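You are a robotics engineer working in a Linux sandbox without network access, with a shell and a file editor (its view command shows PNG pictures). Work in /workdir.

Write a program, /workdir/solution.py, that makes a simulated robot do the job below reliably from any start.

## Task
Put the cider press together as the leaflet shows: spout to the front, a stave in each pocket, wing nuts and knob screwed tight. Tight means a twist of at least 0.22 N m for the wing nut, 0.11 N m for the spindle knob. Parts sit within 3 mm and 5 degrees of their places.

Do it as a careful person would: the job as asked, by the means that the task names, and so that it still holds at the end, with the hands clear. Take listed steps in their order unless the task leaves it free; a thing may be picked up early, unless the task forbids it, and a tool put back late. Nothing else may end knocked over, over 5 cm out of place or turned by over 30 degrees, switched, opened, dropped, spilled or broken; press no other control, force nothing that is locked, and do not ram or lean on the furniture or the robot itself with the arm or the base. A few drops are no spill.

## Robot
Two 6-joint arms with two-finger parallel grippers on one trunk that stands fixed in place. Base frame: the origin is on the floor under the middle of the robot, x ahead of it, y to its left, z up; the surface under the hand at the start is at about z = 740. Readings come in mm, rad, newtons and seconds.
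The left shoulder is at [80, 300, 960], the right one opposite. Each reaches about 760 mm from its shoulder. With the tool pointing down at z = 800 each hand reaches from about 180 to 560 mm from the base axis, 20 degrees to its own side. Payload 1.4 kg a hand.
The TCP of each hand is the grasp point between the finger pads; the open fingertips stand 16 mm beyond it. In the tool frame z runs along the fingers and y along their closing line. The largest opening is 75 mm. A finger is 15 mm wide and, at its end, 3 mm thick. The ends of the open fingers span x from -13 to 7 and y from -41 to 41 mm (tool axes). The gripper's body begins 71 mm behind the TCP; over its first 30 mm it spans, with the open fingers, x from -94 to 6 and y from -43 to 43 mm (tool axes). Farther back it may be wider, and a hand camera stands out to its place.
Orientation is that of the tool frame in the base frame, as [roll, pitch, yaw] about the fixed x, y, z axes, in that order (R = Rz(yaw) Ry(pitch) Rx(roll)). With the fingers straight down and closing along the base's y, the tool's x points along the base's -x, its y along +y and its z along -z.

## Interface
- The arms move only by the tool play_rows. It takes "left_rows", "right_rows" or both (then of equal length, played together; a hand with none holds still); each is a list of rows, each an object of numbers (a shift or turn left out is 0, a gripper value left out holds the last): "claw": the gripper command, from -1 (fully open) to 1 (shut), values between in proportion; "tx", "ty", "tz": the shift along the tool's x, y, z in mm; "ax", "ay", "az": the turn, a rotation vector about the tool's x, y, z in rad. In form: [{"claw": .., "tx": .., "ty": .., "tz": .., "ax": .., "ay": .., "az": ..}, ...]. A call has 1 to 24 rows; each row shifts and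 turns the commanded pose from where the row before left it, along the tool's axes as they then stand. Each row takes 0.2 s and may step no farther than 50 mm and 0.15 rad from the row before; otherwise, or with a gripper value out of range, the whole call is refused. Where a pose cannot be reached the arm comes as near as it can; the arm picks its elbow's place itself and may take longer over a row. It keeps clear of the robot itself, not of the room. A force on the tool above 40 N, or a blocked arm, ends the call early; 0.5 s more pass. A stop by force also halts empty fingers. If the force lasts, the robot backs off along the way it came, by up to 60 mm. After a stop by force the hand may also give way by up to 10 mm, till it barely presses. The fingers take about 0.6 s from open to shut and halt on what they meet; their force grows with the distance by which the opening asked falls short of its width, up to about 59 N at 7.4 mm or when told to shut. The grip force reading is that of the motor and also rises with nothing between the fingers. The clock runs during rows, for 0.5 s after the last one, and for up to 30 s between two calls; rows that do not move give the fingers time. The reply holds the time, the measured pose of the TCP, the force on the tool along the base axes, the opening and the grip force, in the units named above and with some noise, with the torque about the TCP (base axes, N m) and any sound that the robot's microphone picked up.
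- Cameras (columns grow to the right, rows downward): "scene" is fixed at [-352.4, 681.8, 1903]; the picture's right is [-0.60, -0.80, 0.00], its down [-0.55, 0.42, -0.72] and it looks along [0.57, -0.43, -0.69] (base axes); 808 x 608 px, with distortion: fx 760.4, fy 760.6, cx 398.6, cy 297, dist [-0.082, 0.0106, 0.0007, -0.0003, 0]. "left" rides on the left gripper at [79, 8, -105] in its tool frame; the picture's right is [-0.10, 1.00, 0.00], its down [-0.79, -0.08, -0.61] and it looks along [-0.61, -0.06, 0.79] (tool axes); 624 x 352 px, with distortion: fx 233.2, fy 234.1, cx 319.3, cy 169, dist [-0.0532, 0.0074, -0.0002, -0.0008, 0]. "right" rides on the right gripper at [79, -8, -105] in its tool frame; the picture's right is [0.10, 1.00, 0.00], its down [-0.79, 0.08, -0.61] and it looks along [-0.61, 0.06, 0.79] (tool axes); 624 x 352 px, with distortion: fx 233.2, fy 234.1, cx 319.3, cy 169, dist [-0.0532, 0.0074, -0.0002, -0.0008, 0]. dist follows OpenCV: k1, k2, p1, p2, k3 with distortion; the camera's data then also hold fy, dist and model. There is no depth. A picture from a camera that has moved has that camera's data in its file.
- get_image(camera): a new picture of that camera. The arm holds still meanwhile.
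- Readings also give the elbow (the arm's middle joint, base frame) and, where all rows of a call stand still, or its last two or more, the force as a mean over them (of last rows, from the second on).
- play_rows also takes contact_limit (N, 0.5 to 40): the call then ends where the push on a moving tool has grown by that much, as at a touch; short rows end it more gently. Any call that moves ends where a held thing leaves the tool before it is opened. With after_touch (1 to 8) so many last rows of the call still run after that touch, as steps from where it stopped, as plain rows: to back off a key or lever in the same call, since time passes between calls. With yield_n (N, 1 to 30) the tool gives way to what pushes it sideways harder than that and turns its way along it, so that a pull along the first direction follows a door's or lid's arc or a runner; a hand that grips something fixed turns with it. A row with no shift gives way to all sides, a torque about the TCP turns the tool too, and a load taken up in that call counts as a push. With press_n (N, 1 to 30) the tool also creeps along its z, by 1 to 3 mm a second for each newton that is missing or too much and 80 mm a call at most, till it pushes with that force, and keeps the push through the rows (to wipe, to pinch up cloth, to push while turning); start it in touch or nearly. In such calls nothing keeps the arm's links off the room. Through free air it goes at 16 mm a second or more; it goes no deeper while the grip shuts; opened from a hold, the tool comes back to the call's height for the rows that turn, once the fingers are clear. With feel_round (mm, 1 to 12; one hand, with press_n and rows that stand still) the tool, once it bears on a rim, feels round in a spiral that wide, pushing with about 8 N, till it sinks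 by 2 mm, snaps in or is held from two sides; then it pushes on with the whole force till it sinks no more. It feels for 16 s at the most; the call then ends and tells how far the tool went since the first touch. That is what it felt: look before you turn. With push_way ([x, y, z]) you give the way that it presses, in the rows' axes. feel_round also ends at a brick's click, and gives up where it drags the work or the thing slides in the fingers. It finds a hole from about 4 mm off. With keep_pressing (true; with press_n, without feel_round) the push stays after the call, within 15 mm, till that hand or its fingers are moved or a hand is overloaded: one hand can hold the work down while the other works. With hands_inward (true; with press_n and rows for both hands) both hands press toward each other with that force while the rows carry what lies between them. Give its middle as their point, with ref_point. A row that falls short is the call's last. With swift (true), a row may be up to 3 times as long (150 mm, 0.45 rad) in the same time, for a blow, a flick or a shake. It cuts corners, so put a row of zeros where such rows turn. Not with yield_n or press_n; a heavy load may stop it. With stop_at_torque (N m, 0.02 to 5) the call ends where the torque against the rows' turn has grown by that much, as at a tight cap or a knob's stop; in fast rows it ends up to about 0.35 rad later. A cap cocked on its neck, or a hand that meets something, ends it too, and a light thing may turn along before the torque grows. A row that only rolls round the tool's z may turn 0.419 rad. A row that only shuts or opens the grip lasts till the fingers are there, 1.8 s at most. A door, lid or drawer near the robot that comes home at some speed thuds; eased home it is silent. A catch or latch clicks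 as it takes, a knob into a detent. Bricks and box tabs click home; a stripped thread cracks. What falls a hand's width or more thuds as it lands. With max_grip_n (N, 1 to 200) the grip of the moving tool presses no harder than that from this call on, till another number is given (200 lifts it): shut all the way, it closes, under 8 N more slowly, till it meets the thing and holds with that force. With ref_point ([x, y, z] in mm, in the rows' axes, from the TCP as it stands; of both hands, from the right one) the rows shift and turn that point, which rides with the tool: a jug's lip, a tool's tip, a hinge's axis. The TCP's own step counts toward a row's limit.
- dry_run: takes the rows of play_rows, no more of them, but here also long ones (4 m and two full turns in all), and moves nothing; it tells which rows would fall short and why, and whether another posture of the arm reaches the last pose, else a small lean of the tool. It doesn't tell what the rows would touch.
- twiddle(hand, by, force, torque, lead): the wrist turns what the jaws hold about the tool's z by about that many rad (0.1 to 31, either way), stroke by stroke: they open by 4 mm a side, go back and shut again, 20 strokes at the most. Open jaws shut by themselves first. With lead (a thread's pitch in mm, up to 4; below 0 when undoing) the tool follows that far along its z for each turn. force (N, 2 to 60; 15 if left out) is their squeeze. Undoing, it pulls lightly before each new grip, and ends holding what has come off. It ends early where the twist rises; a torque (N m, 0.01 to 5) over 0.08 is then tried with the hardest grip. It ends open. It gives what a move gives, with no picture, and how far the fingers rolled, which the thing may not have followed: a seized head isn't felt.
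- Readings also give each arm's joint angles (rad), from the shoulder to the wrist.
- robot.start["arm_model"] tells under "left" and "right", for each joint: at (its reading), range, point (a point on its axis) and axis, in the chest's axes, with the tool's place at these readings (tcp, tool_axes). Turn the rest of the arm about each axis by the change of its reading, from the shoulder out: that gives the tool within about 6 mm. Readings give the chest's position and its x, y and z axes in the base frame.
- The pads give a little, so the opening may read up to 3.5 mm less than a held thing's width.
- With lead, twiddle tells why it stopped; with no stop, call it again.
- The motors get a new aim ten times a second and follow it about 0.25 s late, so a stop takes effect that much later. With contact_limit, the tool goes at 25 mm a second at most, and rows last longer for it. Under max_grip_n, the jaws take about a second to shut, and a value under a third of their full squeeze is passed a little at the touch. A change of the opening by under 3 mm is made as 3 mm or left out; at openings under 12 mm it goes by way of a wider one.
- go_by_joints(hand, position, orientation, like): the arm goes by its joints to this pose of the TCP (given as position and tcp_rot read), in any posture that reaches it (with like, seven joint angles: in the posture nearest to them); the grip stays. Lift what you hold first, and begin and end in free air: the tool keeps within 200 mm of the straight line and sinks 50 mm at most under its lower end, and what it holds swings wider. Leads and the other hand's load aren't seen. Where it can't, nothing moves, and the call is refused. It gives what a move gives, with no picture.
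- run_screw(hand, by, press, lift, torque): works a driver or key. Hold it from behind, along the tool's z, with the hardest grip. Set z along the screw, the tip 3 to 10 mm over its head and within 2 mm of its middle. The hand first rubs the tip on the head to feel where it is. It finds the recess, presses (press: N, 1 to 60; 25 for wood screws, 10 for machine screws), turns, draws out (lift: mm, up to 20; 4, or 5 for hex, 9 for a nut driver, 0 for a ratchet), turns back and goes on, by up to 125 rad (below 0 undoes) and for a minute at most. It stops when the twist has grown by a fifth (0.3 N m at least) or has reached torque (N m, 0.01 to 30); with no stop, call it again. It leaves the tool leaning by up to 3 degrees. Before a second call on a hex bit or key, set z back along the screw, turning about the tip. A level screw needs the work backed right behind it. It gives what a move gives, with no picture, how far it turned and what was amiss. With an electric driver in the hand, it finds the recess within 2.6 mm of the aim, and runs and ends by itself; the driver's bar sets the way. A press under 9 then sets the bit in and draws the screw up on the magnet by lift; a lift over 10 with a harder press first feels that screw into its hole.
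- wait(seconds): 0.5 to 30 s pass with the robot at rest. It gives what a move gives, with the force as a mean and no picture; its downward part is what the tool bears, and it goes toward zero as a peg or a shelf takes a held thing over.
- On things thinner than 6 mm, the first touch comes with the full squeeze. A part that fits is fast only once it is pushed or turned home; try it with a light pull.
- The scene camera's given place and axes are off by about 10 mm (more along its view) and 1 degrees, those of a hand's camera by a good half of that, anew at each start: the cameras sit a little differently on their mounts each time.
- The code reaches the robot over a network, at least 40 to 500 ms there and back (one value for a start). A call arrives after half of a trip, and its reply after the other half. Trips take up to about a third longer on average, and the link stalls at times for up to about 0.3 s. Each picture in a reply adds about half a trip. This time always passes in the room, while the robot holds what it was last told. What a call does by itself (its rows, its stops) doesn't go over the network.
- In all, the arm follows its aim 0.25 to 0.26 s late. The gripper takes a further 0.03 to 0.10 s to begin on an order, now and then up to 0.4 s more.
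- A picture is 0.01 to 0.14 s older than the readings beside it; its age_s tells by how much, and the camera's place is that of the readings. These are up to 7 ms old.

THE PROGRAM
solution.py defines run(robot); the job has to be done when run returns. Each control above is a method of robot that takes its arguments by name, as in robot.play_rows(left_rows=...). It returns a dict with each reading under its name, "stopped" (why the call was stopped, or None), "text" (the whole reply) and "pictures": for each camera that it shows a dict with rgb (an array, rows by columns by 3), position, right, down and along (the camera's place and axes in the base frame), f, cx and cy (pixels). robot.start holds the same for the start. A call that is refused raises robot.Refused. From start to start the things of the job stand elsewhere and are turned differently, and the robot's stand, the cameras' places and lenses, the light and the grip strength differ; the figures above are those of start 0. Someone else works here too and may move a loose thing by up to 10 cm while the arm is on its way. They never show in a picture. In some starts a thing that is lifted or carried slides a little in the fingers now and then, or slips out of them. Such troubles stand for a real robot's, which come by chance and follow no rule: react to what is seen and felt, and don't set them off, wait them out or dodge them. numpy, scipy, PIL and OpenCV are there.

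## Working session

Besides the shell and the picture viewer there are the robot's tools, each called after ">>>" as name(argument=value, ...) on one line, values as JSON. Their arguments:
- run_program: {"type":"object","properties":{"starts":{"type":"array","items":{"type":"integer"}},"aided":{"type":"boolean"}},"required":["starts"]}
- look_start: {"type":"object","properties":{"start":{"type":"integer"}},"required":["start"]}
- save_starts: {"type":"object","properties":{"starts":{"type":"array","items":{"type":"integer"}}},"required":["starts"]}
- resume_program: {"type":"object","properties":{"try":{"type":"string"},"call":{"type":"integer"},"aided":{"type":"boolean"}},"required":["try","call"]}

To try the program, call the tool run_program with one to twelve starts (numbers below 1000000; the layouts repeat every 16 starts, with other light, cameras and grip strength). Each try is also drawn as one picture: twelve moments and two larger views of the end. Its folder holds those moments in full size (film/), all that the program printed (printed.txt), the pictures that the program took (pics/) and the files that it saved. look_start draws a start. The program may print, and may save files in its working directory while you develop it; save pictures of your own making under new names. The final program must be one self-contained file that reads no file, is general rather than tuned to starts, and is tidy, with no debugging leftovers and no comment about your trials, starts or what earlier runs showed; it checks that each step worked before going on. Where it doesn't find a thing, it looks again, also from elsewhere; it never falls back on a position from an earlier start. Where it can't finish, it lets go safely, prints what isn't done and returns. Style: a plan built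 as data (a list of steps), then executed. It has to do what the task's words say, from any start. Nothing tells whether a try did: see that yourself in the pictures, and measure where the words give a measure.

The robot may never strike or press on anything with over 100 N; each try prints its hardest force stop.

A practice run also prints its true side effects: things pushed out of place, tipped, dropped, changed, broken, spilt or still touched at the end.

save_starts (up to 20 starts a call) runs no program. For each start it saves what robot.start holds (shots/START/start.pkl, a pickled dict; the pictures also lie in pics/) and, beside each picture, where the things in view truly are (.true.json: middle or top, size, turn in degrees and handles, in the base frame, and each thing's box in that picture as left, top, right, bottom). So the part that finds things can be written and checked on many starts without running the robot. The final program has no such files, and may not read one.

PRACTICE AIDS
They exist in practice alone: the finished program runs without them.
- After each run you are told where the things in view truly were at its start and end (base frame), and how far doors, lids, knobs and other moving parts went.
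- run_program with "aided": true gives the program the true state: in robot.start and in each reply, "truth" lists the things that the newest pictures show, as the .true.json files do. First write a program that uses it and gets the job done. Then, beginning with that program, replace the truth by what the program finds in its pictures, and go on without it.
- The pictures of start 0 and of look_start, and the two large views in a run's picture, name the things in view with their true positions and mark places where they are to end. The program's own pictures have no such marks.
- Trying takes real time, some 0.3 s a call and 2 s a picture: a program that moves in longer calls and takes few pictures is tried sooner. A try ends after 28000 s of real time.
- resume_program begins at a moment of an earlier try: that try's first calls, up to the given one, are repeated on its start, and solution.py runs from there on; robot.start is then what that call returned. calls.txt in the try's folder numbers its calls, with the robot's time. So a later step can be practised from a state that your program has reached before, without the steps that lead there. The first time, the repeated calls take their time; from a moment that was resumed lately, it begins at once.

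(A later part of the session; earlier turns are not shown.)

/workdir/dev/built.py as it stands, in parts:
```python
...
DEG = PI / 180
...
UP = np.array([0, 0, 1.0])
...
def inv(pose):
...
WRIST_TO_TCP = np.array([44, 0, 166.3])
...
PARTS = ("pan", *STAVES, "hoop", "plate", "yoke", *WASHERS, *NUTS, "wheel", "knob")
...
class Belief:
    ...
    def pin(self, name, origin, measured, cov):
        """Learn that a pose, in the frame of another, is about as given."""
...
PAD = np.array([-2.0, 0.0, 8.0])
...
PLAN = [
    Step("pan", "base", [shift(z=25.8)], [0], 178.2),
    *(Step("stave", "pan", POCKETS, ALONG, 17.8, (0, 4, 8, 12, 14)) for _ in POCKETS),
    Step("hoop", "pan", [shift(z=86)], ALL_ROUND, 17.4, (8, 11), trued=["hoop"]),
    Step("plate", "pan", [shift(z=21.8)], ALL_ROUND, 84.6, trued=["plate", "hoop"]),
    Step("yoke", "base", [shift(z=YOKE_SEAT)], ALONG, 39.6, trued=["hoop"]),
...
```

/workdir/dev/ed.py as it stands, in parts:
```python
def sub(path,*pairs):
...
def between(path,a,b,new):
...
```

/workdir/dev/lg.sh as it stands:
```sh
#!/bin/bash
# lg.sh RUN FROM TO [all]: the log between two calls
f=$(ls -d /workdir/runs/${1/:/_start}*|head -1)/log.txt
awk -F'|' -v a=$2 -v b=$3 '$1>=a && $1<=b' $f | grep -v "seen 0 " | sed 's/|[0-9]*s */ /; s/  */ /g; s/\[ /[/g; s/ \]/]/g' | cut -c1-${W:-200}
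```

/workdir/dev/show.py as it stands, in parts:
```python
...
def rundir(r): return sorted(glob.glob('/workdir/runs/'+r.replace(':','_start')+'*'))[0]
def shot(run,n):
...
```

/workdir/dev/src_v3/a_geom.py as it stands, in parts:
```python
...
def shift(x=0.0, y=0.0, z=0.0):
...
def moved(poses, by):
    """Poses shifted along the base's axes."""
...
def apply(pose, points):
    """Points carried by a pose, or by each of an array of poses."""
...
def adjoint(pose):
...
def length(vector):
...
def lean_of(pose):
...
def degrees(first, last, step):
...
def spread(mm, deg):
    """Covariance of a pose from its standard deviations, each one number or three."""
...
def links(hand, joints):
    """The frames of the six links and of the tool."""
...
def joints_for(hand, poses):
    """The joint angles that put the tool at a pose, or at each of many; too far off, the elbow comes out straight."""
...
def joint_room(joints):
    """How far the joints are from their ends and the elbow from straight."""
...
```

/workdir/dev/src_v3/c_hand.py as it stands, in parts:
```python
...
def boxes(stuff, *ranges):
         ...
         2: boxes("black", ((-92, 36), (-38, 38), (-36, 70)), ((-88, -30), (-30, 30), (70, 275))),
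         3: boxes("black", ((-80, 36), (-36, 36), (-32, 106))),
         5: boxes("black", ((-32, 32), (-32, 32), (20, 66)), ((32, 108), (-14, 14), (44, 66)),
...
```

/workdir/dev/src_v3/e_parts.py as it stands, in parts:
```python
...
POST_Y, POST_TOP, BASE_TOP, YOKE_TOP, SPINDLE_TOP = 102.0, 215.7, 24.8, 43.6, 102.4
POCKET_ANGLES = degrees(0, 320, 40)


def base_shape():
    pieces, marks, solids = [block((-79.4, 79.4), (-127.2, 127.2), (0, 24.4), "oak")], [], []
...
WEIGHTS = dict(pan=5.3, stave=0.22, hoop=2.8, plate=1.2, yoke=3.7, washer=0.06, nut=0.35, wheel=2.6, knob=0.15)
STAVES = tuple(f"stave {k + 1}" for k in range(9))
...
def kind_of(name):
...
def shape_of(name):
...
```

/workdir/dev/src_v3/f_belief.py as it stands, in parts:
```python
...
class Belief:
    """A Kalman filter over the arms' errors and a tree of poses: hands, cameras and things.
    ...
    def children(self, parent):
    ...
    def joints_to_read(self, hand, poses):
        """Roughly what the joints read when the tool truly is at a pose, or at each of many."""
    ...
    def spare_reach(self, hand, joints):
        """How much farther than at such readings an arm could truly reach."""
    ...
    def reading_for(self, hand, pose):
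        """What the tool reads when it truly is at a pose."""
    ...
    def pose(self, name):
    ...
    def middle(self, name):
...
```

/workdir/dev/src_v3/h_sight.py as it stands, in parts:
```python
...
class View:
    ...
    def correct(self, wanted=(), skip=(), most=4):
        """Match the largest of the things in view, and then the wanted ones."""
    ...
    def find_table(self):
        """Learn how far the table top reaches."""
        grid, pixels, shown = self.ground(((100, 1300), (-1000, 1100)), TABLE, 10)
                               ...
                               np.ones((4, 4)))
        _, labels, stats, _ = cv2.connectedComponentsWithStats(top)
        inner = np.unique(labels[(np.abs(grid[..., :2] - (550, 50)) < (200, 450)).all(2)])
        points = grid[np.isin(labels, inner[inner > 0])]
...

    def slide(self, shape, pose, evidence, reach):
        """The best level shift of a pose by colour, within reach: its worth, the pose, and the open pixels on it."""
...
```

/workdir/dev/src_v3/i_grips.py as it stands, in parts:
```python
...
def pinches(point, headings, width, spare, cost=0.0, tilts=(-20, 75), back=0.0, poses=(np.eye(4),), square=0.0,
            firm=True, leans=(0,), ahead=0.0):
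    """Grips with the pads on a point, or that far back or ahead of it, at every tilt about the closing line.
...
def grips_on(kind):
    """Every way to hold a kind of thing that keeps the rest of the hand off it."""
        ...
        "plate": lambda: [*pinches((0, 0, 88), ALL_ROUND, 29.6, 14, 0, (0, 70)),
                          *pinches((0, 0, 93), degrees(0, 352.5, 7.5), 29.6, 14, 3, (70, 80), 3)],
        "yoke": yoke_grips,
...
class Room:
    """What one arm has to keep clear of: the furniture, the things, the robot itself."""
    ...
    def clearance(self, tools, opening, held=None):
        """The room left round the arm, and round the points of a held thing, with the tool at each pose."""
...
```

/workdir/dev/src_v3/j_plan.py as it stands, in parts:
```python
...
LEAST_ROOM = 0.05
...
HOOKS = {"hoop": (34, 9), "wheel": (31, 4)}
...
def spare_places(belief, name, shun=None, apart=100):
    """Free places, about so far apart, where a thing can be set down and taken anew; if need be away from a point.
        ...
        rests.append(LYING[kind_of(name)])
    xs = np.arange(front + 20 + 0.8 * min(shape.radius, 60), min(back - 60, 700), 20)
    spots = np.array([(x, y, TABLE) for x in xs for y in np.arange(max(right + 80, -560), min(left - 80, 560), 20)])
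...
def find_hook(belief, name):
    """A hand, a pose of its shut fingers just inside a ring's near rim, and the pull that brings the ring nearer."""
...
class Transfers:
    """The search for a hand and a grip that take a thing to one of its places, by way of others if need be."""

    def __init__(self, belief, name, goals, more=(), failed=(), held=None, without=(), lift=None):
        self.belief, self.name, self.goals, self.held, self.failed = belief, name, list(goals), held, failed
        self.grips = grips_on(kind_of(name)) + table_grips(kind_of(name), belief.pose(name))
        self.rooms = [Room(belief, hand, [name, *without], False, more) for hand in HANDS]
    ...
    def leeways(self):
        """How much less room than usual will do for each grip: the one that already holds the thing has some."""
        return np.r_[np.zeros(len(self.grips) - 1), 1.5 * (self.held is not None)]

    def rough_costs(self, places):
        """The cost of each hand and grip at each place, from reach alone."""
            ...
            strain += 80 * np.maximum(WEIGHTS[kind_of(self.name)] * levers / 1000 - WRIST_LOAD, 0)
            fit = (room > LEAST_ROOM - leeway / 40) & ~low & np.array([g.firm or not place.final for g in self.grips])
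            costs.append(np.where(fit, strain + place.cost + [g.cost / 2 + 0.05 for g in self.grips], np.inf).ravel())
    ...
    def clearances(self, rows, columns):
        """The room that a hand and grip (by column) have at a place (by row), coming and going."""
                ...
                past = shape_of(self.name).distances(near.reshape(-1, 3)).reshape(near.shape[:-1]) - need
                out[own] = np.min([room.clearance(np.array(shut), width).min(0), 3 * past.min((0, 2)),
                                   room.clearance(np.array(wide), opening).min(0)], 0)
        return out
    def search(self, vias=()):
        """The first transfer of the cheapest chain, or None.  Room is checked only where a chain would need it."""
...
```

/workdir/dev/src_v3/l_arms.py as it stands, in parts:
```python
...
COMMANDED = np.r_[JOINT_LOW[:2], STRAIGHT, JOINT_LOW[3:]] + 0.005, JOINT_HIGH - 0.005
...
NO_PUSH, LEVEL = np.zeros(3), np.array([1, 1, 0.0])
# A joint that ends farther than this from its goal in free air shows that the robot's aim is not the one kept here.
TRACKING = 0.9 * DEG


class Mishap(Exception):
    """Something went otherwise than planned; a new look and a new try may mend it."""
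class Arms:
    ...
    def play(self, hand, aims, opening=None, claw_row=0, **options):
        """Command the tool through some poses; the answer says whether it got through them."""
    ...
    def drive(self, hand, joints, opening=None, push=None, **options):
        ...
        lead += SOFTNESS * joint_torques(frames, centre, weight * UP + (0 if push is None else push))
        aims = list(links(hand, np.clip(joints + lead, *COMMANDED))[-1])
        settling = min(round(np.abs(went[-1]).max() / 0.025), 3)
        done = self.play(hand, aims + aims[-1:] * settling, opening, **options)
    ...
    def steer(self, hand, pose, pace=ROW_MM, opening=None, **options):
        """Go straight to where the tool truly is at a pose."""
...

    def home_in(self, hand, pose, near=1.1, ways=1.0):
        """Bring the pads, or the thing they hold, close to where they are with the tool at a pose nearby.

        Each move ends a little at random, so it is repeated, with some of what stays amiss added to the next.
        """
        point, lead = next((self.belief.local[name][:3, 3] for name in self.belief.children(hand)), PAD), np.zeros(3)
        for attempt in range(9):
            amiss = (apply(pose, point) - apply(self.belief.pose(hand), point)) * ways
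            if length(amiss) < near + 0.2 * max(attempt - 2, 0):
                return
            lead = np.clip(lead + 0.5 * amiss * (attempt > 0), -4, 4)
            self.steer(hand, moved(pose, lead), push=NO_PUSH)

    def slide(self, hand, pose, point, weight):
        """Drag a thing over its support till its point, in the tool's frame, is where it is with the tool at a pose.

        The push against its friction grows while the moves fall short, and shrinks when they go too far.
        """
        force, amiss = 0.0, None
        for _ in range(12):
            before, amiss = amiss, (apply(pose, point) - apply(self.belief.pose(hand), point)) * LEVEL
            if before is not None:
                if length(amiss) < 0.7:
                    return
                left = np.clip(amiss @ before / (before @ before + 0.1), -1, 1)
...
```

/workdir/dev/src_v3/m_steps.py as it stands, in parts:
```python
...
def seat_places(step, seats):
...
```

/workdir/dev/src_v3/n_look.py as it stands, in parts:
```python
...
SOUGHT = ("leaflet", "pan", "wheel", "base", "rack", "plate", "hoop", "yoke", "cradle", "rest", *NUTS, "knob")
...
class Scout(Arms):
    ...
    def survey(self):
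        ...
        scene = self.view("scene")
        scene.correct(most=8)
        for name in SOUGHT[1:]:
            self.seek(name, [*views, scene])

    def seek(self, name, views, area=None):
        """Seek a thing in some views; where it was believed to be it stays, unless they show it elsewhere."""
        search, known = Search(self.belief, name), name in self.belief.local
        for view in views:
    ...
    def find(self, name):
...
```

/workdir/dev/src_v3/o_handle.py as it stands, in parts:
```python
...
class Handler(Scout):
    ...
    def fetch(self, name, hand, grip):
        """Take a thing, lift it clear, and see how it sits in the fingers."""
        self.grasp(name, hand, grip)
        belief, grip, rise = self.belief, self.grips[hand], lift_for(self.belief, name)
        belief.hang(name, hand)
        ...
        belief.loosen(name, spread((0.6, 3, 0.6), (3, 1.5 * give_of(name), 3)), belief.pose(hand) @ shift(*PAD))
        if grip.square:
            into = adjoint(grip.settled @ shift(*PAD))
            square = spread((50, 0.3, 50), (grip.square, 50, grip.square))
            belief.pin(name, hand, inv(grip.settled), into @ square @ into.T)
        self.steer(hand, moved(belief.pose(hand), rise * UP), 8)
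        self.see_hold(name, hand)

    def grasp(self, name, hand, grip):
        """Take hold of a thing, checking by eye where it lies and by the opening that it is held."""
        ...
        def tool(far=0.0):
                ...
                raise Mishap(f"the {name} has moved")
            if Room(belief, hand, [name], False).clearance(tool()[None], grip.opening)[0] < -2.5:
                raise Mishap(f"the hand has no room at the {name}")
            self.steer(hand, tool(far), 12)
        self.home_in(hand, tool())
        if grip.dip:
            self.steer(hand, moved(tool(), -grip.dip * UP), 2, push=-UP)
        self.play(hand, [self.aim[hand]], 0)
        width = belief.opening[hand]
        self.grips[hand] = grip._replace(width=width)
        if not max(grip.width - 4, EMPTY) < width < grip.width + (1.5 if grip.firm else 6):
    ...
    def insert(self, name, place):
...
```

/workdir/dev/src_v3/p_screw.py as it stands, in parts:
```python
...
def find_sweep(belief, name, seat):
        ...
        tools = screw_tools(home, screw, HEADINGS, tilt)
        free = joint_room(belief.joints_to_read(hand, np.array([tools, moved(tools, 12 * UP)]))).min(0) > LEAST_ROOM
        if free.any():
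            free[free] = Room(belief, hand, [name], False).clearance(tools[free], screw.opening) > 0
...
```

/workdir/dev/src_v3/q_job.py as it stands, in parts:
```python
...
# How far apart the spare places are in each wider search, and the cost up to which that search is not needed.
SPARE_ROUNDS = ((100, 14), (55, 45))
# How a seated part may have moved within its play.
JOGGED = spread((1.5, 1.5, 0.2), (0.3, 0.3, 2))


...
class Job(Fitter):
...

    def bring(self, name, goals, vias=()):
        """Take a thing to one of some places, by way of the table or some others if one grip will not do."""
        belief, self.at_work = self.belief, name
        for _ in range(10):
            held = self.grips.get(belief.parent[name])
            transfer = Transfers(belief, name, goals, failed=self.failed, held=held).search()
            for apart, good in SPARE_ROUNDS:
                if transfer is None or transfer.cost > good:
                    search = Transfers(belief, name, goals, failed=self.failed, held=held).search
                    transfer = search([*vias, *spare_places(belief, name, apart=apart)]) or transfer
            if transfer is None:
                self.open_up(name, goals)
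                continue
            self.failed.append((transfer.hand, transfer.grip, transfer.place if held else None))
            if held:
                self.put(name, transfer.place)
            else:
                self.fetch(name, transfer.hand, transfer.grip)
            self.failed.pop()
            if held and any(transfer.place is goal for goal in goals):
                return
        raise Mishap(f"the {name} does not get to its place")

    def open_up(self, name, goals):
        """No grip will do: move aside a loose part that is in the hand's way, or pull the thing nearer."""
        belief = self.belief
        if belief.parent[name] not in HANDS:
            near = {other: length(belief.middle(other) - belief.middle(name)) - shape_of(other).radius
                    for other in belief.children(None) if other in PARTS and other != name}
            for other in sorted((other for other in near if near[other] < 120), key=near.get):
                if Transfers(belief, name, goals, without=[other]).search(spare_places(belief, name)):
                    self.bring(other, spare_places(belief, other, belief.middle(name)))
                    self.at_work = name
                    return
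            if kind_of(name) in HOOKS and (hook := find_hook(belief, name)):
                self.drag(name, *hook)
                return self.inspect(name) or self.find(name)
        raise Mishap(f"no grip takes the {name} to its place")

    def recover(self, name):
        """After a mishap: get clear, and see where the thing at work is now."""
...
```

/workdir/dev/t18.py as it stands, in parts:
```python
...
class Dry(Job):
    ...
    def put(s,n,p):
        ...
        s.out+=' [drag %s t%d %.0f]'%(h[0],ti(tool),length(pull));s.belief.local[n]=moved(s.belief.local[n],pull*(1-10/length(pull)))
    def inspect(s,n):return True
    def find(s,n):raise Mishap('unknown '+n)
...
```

```bash
cd /workdir; W=130 dev/lg.sh 051:132 362 400 | grep -vE "NO sup|lag|R |L (base|pan|stave|rack|yoke|plate|cradle|wheel|rest|nut|knob|washer)" | head -44; cat > dev/t76.py <<'E'
import sys;sys.path.insert(0,'/workdir/dev')
from show import *
import time,resource
np.set_printoptions(precision=1,suppress=True,linewidth=170)
d,B=shot('051:132',381)
g=grips_on('hoop')[0]._replace(width=B.opening['left'],firm=False)
print(B.parent['hoop'],B.pose('hoop')[:3,3],lean_of(B.pose('hoop'))/DEG,B.joints['left']/DEG)
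P=spare_places(B,'hoop');T=Transfers(B,'hoop',seat_places(PLAN[10],PLAN[10].seats),held=g);t=time.time();print(T.search(P),time.time()-t,len(P))
C=T.rough_costs(T.places);col=len(T.grips)-1;rows=np.flatnonzero(np.isfinite(C[:,col]));print(len(rows))
cl=T.clearances(rows,np.full(len(rows),col));print(np.sort(cl)[::-1][:10],resource.getrusage(0).ru_maxrss/1e3)
E
OMP_NUM_THREADS=1 python dev/t76.py
```

```text
362 play 24 l [648.3 258.9 846.8] F[-1. 0.2 -0.3] T[-0.01, -0.05, -0.04] w75.1
363 play 6 l [650.1 258.6 808.1] F[0.3 -0.1 0.6] T[0.05, -0.01, -0.02] w75.1
364 L hoop ok sup 0.47 seen 352 sur 16 [34. -14.9 2.7] [-0.3 0.8 11.4]
364 FETCH hoop left w 13.7 tilt 45 at [727.3 178.1 742.6]
364 travel left
365 play 14 l [676. 147.8 813.] F[-2.2 1. 0.6] T[0.03, -0.02, 0.04] w22.8
366 L hoop ok sup 0.51 seen 402 sur 5 [15.6 -12.9 -0.1] [0.8 0.2 -1.9]
366 MISHAP the hoop has moved
366 INSPECT hoop
367 play 8 l [752.3 249.9 818.1] F[-0.1 0.5 0.9] T[0.02, 0.04, -0.02] w74.5
368 L hoop ok sup 0.54 seen 479 sur 11 [-0.7 0.9 -0.5] [-0.7 0.3 -3.7]
368 FETCH hoop left w 13.7 tilt 49 at [745. 168.8 742.2]
368 travel left
369 play 10 l [708.2 230.7 800.6] F[0.2 0.9 -0.1] T[0.02, -0.03, -0.04] w22.4
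370 L hoop ok sup 0.51 seen 426 sur 11 [1.9 -1.6 -0.9] [0.5 -0.9 1.1]
371 play 4 l [722. 226.9 784.1] F[-2.6 1.6 0.4] T[0.0, 0.02, -0.02] w22.4
372 L hoop ok sup 0.52 seen 446 sur 1 [-0.1 0.3 -0.4] [0.3 0. -1.]
373 play 5 l [730.3 228.4 762.4] F[-2.9 0.1 1.5] T[-0.02, -0.01, 0.02] w22.4
374 play 2 l [731.1 230.4 762.4] F[-3. 0. 0.6] T[-0.02, 0.03, 0.01] w22.4
375 play 1 l [731. 230.3 761.] F[-0.8 -0.8 1.] T[0.0, 0.02, -0.02] w22.4
376 play 2 l [731.2 230.3 760.8] F[1.7 0.5 -1.2] T[0.0, 0.0, 0.04] w22.4
377 play 1 l [732.2 230. 760.9] F[3.2 -1.5 -0.3] T[0.16, -0.04, 0.0] w13.9
378 play 4 l [732.6 228.8 776.9] F[0.6 -0.6 -3.7] T[0.15, 0.05, -0.03] w13.9
379 L hoop ok sup 0.64 seen 379 sur 10 [-7.5 4.9 -1.6] [0. 1.4 -5.8]
379 hold hoop left True [2.7 5.9 -0.6] [4. 1.9 3.8]
379 MISHAP no grip takes the hoop to its place
380 play 4 l [741.3 226.9 814.4] F[-1.1 -0.2 -3.7] T[0.17, 0.06, 0.01] w13.9
381 L hoop ok sup 0.61 seen 378 sur 1 [-0.4 0.4 -0.1] [-0.1 0. 0.]
381 hold hoop left True [2.9 6.2 -0.7] [4.1 2. 3.8]
381 MISHAP no grip takes the hoop to its place
382 play 4 l [743.5 227.1 840.5] F[0.1 -0.6 -3.4] T[0.11, 0.04, 0.02] w13.9
383 L hoop ok sup 0.63 seen 379 sur 1 [-0.3 0.3 -0.1] [-0. -0. -0.4]
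383 hold hoop left True [2.9 6.3 -0.5] [4.3 1.9 3.9]
383 MISHAP no grip takes the hoop to its place
384 play 6 l [737.1 228.3 846.2] F[0.8 0. -2.9] T[0.17, 0.06, 0.0] w13.9
385 L hoop ok sup 0.63 seen 380 sur 1 [-0. 0.2 -0.1] [0.2 -0.1 0.1]
385 hold hoop left True [2.9 6.3 -0.6] [4.2 1.9 3.9]
385 MISHAP no grip takes the hoop to its place
386 play 6 l [714.4 231.8 817.3] F[0.8 -0.5 -2.9] T[0.15, 0.02, 0.0] w13.9
387 L hoop ok sup 0.59 seen 378 sur 1 [-0. 0.1 -0.1] [0.1 -0. 0.6]
387 hold hoop left True [3. 6.4 -0.7] [4. 1.8 3.9]
387 MISHAP no grip takes the hoop to its place
388 play 6 l [687.4 235.6 788.1] F[-1.1 0.1 -2.1] T[0.16, 0.03, -0.02] w12.9
389 L hoop ok sup 0.61 seen 427 sur 26 [2.6 -0.5 0.2] [0. -3.7 -0.9]
left [747.  170.6 792.3] 0.33717074191923013 [ -7.9  77.4  30.1  22.5 -10.4 -11.3]
None 4.8241260051727295 234
45
[-5.9 -5.9 -5.9 -5.9 -5.9 -5.9 -5.9 -5.9 -5.9 -5.9] 178.644
```

```bash
cd /workdir; K=1.3 python dev/show.py 051:132 364 366 372 381
```

```text
(no output)
```

View /workdir/view/a.png

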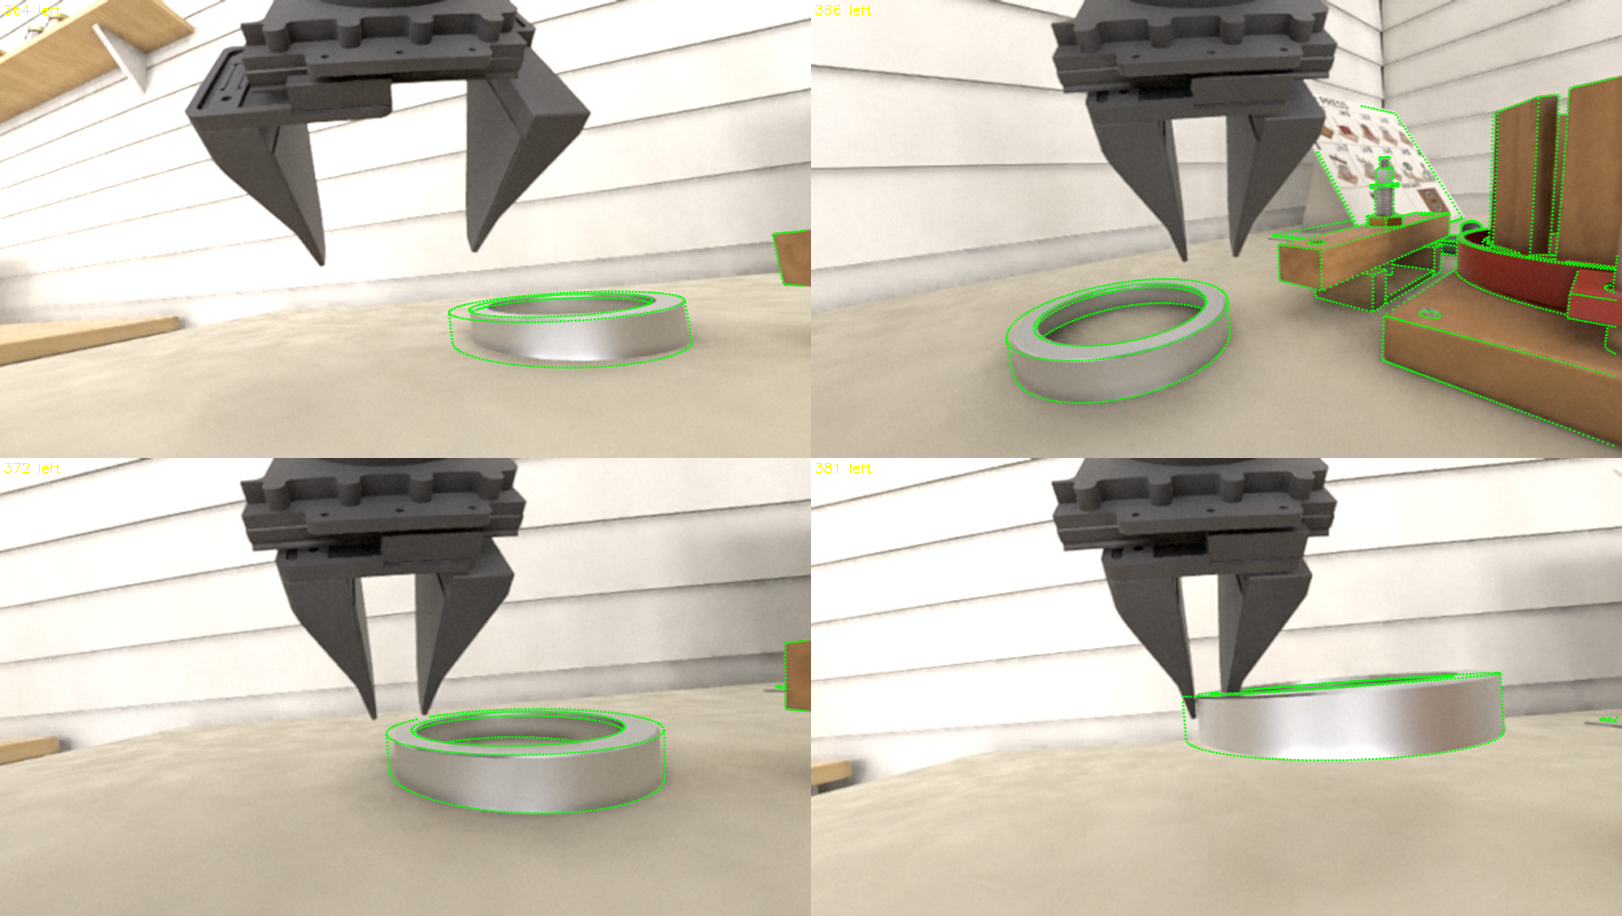

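```bash
cd /workdir; cp -r src dev/src_v3b; python - <<'E'
import sys;sys.path.insert(0,'/workdir/dev')
from ed import *
# wrist motor
sub('src/c_hand.py','3: boxes("black", ((-80, 36), (-36, 36), (-32, 106))),','3: boxes("black", ((-50, 36), (-36, 36), (-32, 106)), ((-97, -50), (-35, 35), (32, 108))),')
# bench from the base
sub('src/e_parts.py','''POCKET_ANGLES = degrees(0, 320, 40)
''','''POCKET_ANGLES = degrees(0, 320, 40)
# How far the table top reaches, in x and y, round the base that is screwed to it.
TABLE_ROUND_BASE = np.array([(-210, 490), (-695, 695)])
''')
sub('src/h_sight.py','"""Learn how far the table top reaches."""','"""Learn roughly how far the table top reaches."""',
 '_, labels, stats, _ = cv2.connectedComponentsWithStats(top)','labels = cv2.connectedComponents(top)[1]',
 '< (200, 450)).all(2)])','< (200, 550)).all(2)])')
sub('src/n_look.py','''        scene.correct(most=8)
        for name in SOUGHT[1:]:
            self.seek(name, [*views, scene])
''','''        scene.correct(most=8)
        for name in SOUGHT[1:]:
            self.seek(name, [*views, scene])
        if "base" not in self.belief.local:
            self.find("base")
        self.belief.table = self.belief.pose("base")[:2, 3:] + TABLE_ROUND_BASE
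''')
sub('src/j_plan.py','xs = np.arange(front + 20 + 0.8 * min(shape.radius, 60), min(back - 60, 700), 20)','xs = np.arange(front + np.clip(12 + 0.8 * shape.radius, 38, 60), min(back - 60, 700), 20)')
# nearly straight arm
sub('src/l_arms.py','''        aims = list(links(hand, np.clip(joints + lead, *COMMANDED))[-1])
''','''        led = joints + lead
        led += np.maximum(COMMANDED[0][2] - led[:, 2:3], 0) * (0, -0.5, 1, -0.5, 0, 0)
        aims = list(links(hand, np.clip(led, *COMMANDED))[-1])
''')
between('src/l_arms.py','    def home_in(','    def slide(','''    def home_in(self, hand, pose, near=1.1, ways=1.0):
        """Bring the pads, or the thing they hold, close to where they are with the tool at a pose nearby.

        Each move ends a little at random, so it is repeated, with some of what stays amiss added to the next.
        The answer is no if the arm is held back.
        """
        point, lead = next((self.belief.local[name][:3, 3] for name in self.belief.children(hand)), PAD), np.zeros(3)
        for attempt in range(9):
            amiss = (apply(pose, point) - apply(self.belief.pose(hand), point)) * ways
            if length(amiss) < near + 0.2 * max(attempt - 2, 0):
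                break
            lead = np.clip(lead + 0.5 * amiss * (attempt > 0), -4, 4)
            if attempt > 1 and length(amiss) > HELD_BACK or not self.steer(hand, moved(pose, lead), push=NO_PUSH):
                return False
        return True

    def shut(self, hand):
        """Shut the fingers, again if a stop halts them; the answer is their opening."""
        for _ in range(3):
            if self.play(hand, [self.aim[hand]], 0):
                return self.belief.opening[hand]
        raise Mishap(f"the {hand} fingers cannot shut: {self.reply['stopped']}")

''')
sub('src/l_arms.py','TRACKING = 0.9 * DEG\n','TRACKING = 0.9 * DEG\nHELD_BACK = 7.0\n')
sub('src/p_screw.py','''            self.play(hand, [self.aim[hand]], 0)
            width, tight, went = belief.opening[hand], False, 0.0''','''            width, tight, went = self.shut(hand), False, 0.0''')
sub('src/o_handle.py','''        if grip.square:
            into = adjoint(grip.settled @ shift(*PAD))
            square = spread((50, 0.3, 50), (grip.square, 50, grip.square))
            belief.pin(name, hand, inv(grip.settled), into @ square @ into.T)
''','''        into, askew = adjoint(grip.settled @ shift(*PAD)), grip.square or 50
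        between_pads = spread((50, 0.3 if grip.square else 0.6, 50), (askew, 50, askew))
        belief.pin(name, hand, inv(grip.settled), into @ between_pads @ into.T)
''',
'''    def grasp(self, name, hand, grip):''','''    def grasp(self, name, hand, grip, without=()):''',
'''            if Room(belief, hand, [name], False).clearance(tool()[None], grip.opening)[0] < -2.5:
                raise Mishap(f"the hand has no room at the {name}")
            self.steer(hand, tool(far), 12)
        self.home_in(hand, tool())
        if grip.dip:
            self.steer(hand, moved(tool(), -grip.dip * UP), 2, push=-UP)
        self.play(hand, [self.aim[hand]], 0)
        width = belief.opening[hand]
''','''            if Room(belief, hand, [name, *without], False).clearance(tool()[None], grip.opening)[0] < -3.5:
                raise Mishap(f"the hand has no room at the {name}")
            if not self.steer(hand, tool(far), 12) or not far and not self.home_in(hand, tool()):
                raise Mishap(f"the hand is held back on its way to the {name}")
        if grip.dip:
            self.steer(hand, moved(tool(), -grip.dip * UP), 2, push=-UP)
        width = self.shut(hand)
''')
sub('src/q_job.py','        self.grasp(name, hand, grip)\n','        self.grasp(name, hand, grip, STAVES)\n')
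E
python dev/build.py; cat > dev/t77.py <<'E'
# reach margins for the plate in layout 5
import sys;sys.path.insert(0,'/workdir/dev')
from show import *
from t26 import load
np.set_printoptions(precision=1,suppress=True,linewidth=170)
def ck(run,k):
    for f in sorted(glob.glob(rundir(run)+'/c*.pkl')):
        n,kk,d=pickle.load(open(f,'rb'))
        if kk==k:B=d['belief'];B.tools={};B.__dict__.setdefault('weights',dict(WEIGHTS));return B
if __name__=='__main__':
  Bs={s:load(s) for s in (5,21,37,53,101)}
  for r in ('051:133','045:117','040:101'):
    B=ck(r,11)
    if B:Bs[r]=B
  for s,B in Bs.items():
    out=[]
    for z,tilt,back in ((93,80,3),(96,80,5),(96,85,5),(97,88,5)):
        G=pinches((0,0,z),degrees(0,355,5),29.6,14,3,(tilt,tilt),back);T=B.pose('plate')@np.array([g.pose for g in G])
        J=B.joints_to_read('left',T);ok=np.abs(J[:,3:]).max(1)<1.4;k=np.argmax(np.where(ok,J[:,2],0))
        W=T[k,:3,3]-T[k,:3,:3]@WRIST_TO_TCP
        out.append('J3 %.1f spare %.1f true J3 %.1f cam %.0f|'%(J[k,2]/DEG,B.spare_reach('left',J[k]),joints_for('left',B.reading_for('left',T[k]))[2]/DEG,Room(B,'left',['plate'],False).clearance(T[k:k+1],40)[0]))
    print(s,B.pose('plate')[:2,3],B.errors['left'][12:15],*out)
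E
OMP_NUM_THREADS=1 python dev/t77.py; W=130 dev/lg.sh 051:133 547 560 | grep -E "play|hold|plate"
```

```text
547 L plate ok sup 0.81 seen 201 sur 9 [0.8 1.2 0.] [0.2 -0.3 -0.4]
547 FETCH plate left w 29.6 tilt 80 at [803.6 494.4 740.]
548 play 10 l [760.2 492.9 860.8] F[2. 0.8 -1.4] T[-0.01, 0.04, 0.03] w43.5
549 play 3 l [761. 490.7 866.] F[2.2 0. -0.6] T[0.03, 0.0, 0.01] w43.5
550 L plate ok sup 0.94 seen 87 sur 4 [-0.2 -1.1 -0.3] [-0.1 0.4 -0.2]
551 play 6 l [780.5 494.8 852.] F[-2.5 -0.9 0.8] T[-0.01, -0.03, 0.0] w43.5
552 L plate ok sup 0.95 seen 106 sur 3 [-0. -0.1 -1.] [-0.2 0.7 -0.5]
553 play 6 l [792.7 496.1 825.3] F[3.5 1.3 -0.9] T[-0.01, 0.09, 0.0] w43.5
554 play 3 l [793.6 495.4 832.] F[0.4 0.2 -1.4] T[0.02, 0.0, -0.02] w43.5
555 play 1 l [793. 495.7 831.8] F[9.1 3. -3.5] T[-0.02, 0.08, 0.0] w43.5
556 play 1 l [792.4 495.3 829.7] F[0.7 -0.5 0.6] T[-0.01, 0.04, -0.02] w43.5
557 play 1 l [792.6 495.3 829.8] F[-0.6 0.2 0.3] T[-0.01, -0.02, -0.03] w28.9
558 play 4 l [792.2 494.4 849.1] F[-0.3 0.2 -1.4] T[0.03, 0.01, -0.01] w28.9
559 L plate ok sup 0.67 seen 238 sur 5 [0.3 0.2 2.1] [-0. 0.3 -1.6]
559 hold plate left True [-3.1 0. 1.3] [0.9 0.7 0.2]
559 PUT plate pan [0. 0. 21.8] yaw 30 tilt 80 drop 0
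560 play 24 r [291.7 -347.7 1087.7] F[0.6 1. -1.9] T[-0.01, -0.04, 0.02] w74.7Traceback (most recent call last):
  File "/workdir/dev/t77.py", line 11, in <module>
    Bs={s:load(s) for s in (5,21,37,53,101)}
          ~~~~^^^
  File "/workdir/dev/t26.py", line 6, in load
    B=pickle.load(open(f'dev/beliefs/{s}.pkl','rb'))
                  ~~~~^^^^^^^^^^^^^^^^^^^^^^^^^^^^^
FileNotFoundError: [Errno 2] No such file or directory: 'dev/beliefs/21.pkl'
```

```bash
cd /workdir; ls dev/beliefs | tr '\n' ' '; ls -d runs/*start{5,21,37,53,101,117,133} 2>/dev/null| tr '\n' ' '; sed -i 's/for s in (5,21,37,53,101)}/for s in (5,21,37,53,101) if os.path.exists(f"dev\/beliefs\/{s}.pkl")}/' dev/t77.py; OMP_NUM_THREADS=1 python dev/t77.py
```

```text
0.pkl 1.pkl 10.pkl 11.pkl 12.pkl 13.pkl 14.pkl 15.pkl 2.pkl 3.pkl 4.pkl 5.pkl 6.pkl 7.pkl 8.pkl 9.pkl runs/005_start5 runs/009_start5 runs/040_start101 runs/042_start101 runs/045_start117 runs/049_start117 runs/050_start117 runs/051_start133 5 [802.4 489. ] [-1.9 -5.1 -0.9] J3 29.9 spare 3.1 true J3 31.0 cam 8| J3 33.0 spare 5.3 true J3 33.7 cam 11| J3 38.0 spare 9.5 true J3 38.4 cam 1| J3 39.4 spare 10.9 true J3 39.7 cam -3|
051:133 [803.7 494.2] [-2.3 -4.4 -1.4] J3 25.7 spare 0.8 true J3 27.8 cam 8| J3 29.8 spare 3.0 true J3 31.0 cam 11| J3 35.6 spare 7.4 true J3 36.2 cam 1| J3 37.2 spare 8.7 true J3 37.6 cam -4|
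045:117 [802.7 493.3] [-3.  -4.5 -1. ] J3 28.0 spare 2.0 true J3 29.8 cam 8| J3 31.6 spare 4.2 true J3 32.7 cam 11| J3 37.0 spare 8.5 true J3 37.6 cam 1| J3 38.4 spare 9.9 true J3 38.9 cam -4|
040:101 [802.8 493.4] [-2.6 -3.7 -1. ] J3 29.2 spare 2.7 true J3 30.6 cam 8| J3 32.5 spare 4.9 true J3 33.4 cam 11| J3 37.8 spare 9.3 true J3 38.3 cam 1| J3 39.2 spare 10.7 true J3 39.6 cam -3|
```

```bash
cd /workdir; python - <<'E'
import sys;sys.path.insert(0,'/workdir/dev')
from ed import *
sub('src/i_grips.py','''29.6, 14, 3, (70, 80), 3)],''','''29.6, 14, 3, (70, 80), 3),
                          *pinches((0, 0, 96), degrees(0, 352.5, 7.5), 29.6, 14, 4, (83, 83), 3)],''')
sub('src/j_plan.py','''held=None, without=(), lift=None):
        self.belief, self.name, self.goals, self.held, self.failed = belief, name, list(goals), held, failed
''','''held=None, without=(), lift=None, leeway=0.0):
        self.belief, self.name, self.goals, self.held, self.failed = belief, name, list(goals), held, failed
        self.leeway = leeway
''',
'''        """How much less room than usual will do for each grip: the one that already holds the thing has some."""
        return np.r_[np.zeros(len(self.grips) - 1), 1.5 * (self.held is not None)]
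''','''        """How much less room than usual will do for each grip: the one that already holds the thing has more."""
        return np.r_[np.zeros(len(self.grips) - 1), 1.5 * (self.held is not None)] + self.leeway
''',
'''                out[own] = np.min([room.clearance(np.array(shut), width).min(0), 3 * past.min((0, 2)),
''','''                past[:, [grip is self.grips[-1] and self.held is not None for grip in grips]] = np.inf
                out[own] = np.min([room.clearance(np.array(shut), width).min(0), 3 * past.min((0, 2)),
''',
'fit = (room > LEAST_ROOM - leeway / 40) & ~low','fit = (room > np.maximum(LEAST_ROOM - leeway / 40, 0.005)) & ~low')
between('src/q_job.py','    def bring(','    def recover(','''    def bring(self, name, goals, vias=()):
        """Take a thing to one of some places, by way of the table or some others if one grip will not do."""
        belief, self.at_work = self.belief, name
        for _ in range(10):
            held, transfer = self.grips.get(belief.parent[name]), self.find_transfer(name, goals, vias)
            if transfer is None and not held and self.open_up(name, goals):
                continue
            if (transfer := transfer or self.find_transfer(name, goals, vias, LEEWAY)) is None:
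                if held:
                    self.set_aside(name)
                raise Mishap(f"no grip takes the {name} to its place")
            self.failed.append((transfer.hand, transfer.grip, transfer.place if held else None))
            if held:
                self.put(name, transfer.place)
            else:
                self.fetch(name, transfer.hand, transfer.grip)
            self.failed.pop()
            if held and any(transfer.place is goal for goal in goals):
                return
        raise Mishap(f"the {name} does not get to its place")

    def find_transfer(self, name, goals, vias, leeway=0.0):
        """The first transfer of a way to the goals; spare places are sought only if the direct way is poor."""
        belief = self.belief
        transfers = functools.partial(Transfers, belief, name, goals, failed=self.failed, leeway=leeway,
                                      held=self.grips.get(belief.parent[name]))
        found = transfers().search()
        for apart, good in SPARE_ROUNDS:
            if found is None or found.cost > good:
                found = transfers().search([*vias, *spare_places(belief, name, apart=apart)]) or found
        return found

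    def set_aside(self, name):
        """Set a held thing down anywhere on the table; the answer says whether there is a place for it."""
        belief = self.belief
        found = Transfers(belief, name, spare_places(belief, name, apart=55), failed=self.failed, leeway=LEEWAY,
                          held=self.grips[belief.parent[name]]._replace(firm=False)).search()
        if found:
            self.failed.append((found.hand, found.grip, found.place))
            self.put(name, found.place)
        return found is not None

    def open_up(self, name, goals):
        """No grip will do: move aside a loose part that is in the hand's way, or pull the thing nearer, if possible."""
        belief = self.belief
        near = {other: length(belief.middle(other) - belief.middle(name)) - shape_of(other).radius
                for other in belief.children(None) if other in PARTS and other != name}
        for other in sorted((other for other in near if near[other] < 120), key=near.get):
            if Transfers(belief, name, goals, without=[other]).search(spare_places(belief, name)):
                self.bring(other, spare_places(belief, other, belief.middle(name)))
                self.at_work = name
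                return True
        if hook := kind_of(name) in HOOKS and find_hook(belief, name):
            self.drag(name, *hook)
            if not self.inspect(name):
                self.find(name)
        return bool(hook)

''')
sub('src/q_job.py','''SPARE_ROUNDS = ((100, 14), (55, 45))
''','''SPARE_ROUNDS = ((100, 14), (55, 45))
# How much less room than usual will do when nothing else does.
LEEWAY = 2.0
''')
sub('src/p_screw.py','''        free = joint_room(belief.joints_to_read(hand, np.array([tools, moved(tools, 12 * UP)]))).min(0) > LEAST_ROOM
''','''        joints = belief.joints_to_read(hand, np.array([tools, moved(tools, 12 * UP)]))
        free = ((joint_room(joints) > LEAST_ROOM) & (belief.spare_reach(hand, joints) > 5)).all(0)
''')
E
python dev/build.py; cat > dev/mkb.py <<'E'
# freshest post-survey beliefs for each layout
import sys;sys.path.insert(0,'/workdir/dev')
from show import *
os.makedirs('dev/beliefs',exist_ok=True)
for r in sorted(glob.glob('/workdir/runs/0[45]*_start*')):
    fs=sorted(glob.glob(r+'/c00[12]*.pkl'));s=int(r.split('start')[1])
    if fs and s>=99:
        n,k,d=pickle.load(open(fs[0],'rb'))
        if k==0:
            B=d['belief'];B.table=B.pose('base')[:2,3:]+TABLE_ROUND_BASE;pickle.dump(B,open(f'dev/beliefs/{s}.pkl','wb'));print(s,s%16,end=' | ')
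for s in range(16):
    B=pickle.load(open(f'dev/beliefs/{s}.pkl','rb'))
    if isinstance(B,dict): d=B;B=Belief();B.__dict__.update(d)
    B.table=B.pose('base')[:2,3:]+TABLE_ROUND_BASE;pickle.dump(B,open(f'dev/beliefs/{s}.pkl','wb'))
E
python dev/mkb.py; sed -i 's/def inspect(s,n):return True/def inspect(s,n,*a,**k):return True/' dev/t18.py
export OMP_NUM_THREADS=1 ONLY="pan hoop plate yoke washer nut wheel knob"; (timeout 560 python dev/t18.py 144 145 114 99 132 133 102 135 > /tmp/d1.txt 2>&1 &  timeout 560 python dev/t18.py 120 121 10 107 124 141 126 143 > /tmp/d2.txt 2>&1; wait); cat /tmp/d1.txt /tmp/d2.txt | sed 's/ <[hpw] [^>]*c[0-9]>//g'
```

```text
100 4 | 101 5 | 102 6 | 103 7 | 107 11 | 110 14 | 111 15 | 99 3 | 114 2 | 117 5 | 119 7 | 121 9 | 125 13 | 126 14 | 132 4 | 133 5 | 135 7 | 141 13 | 143 15 | 144 0 | 145 1 | 144:  pa:rw3t25c4 ho:lw14t15c5 pl:lw30t25c1 yo:lw22t53c26/60> yo:lw34t30c1 wa:rw25t30c6 wa:lw25t10c8 nu:lw19t20c5~l170 nu:rw19t20c6~r155 wh:rw7t35c5 kn:rw26t40c4~l140 <h NONE> <p NONE> 109s
145:  pa:rw3t15c3 ho:lw14t15c5 pl:lw30t25c1 yo:rw26Lt35c44/20> yo:rw26t0c4/90 wa:rw25t20c5 wa:lw25t20c9 nu:rw19t20c5~r170 nu:lw45t8c5/90~l155 wh:rw7t35c5 kn:rw26t35c4~r140 <h NONE> <p NONE> 100s
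114:  yo:rw22t51c8>> pa:rw3t30c4 ho:lw14t40c6 pl:lw30t55c1 yo:rw27t50c11 wa:lw25t25c5 wa:rw25t25c5 nu:lw45t30c2~l150 nu:lw45t9c5/85~r155 wh:rw33t40c6 kn:rw26t45c4~l135 <h NONE> <p NONE> 87s
99:  pa:rw3t20c3 ho:lw14t15c5 pl:lw30t30c1 yo:rw10t60c6 wa:rw25t30c6 wa:lw25t40c9 nu:lw45t2c5/90~l160 nu:lw45t13c5/75~r155 wh:rw7t35c5 kn:rw26t40c4~l140 <h NONE> <p NONE> 114s
132:  yo:rw10t62c8/65>> pa:rw3t25c3 [drag l t40 90] ho:lw14t40c6 pl:lw30t45c1 yo:rw27t50c20 wa:rw25t25c6 wa:lw25t35c6 nu:rw45t30c2~r150 nu:rw45t7c8/95~l140 wh:rw7t35c5 kn:rw26t45c4~r125 <h NONE> <p NONE> 77s
Traceback (most recent call last):
  File "/workdir/dev/t18.py", line 52, in <module>
    for s in map(int,sys.argv[1:]):plan(s,os.environ.get('ONLY','').split() or None)
                                   ~~~~^^^^^^^^^^^^^^^^^^^^^^^^^^^^^^^^^^^^^^^^^^^^^
  File "/workdir/dev/t18.py", line 40, in plan
    J=Dry(B or load(s));t0=time.time()
               ~~~~^^^
  File "/workdir/dev/t26.py", line 6, in load
    B=pickle.load(open(f'dev/beliefs/{s}.pkl','rb'))
                  ~~~~^^^^^^^^^^^^^^^^^^^^^^^^^^^^^
FileNotFoundError: [Errno 2] No such file or directory: 'dev/beliefs/120.pkl'
```

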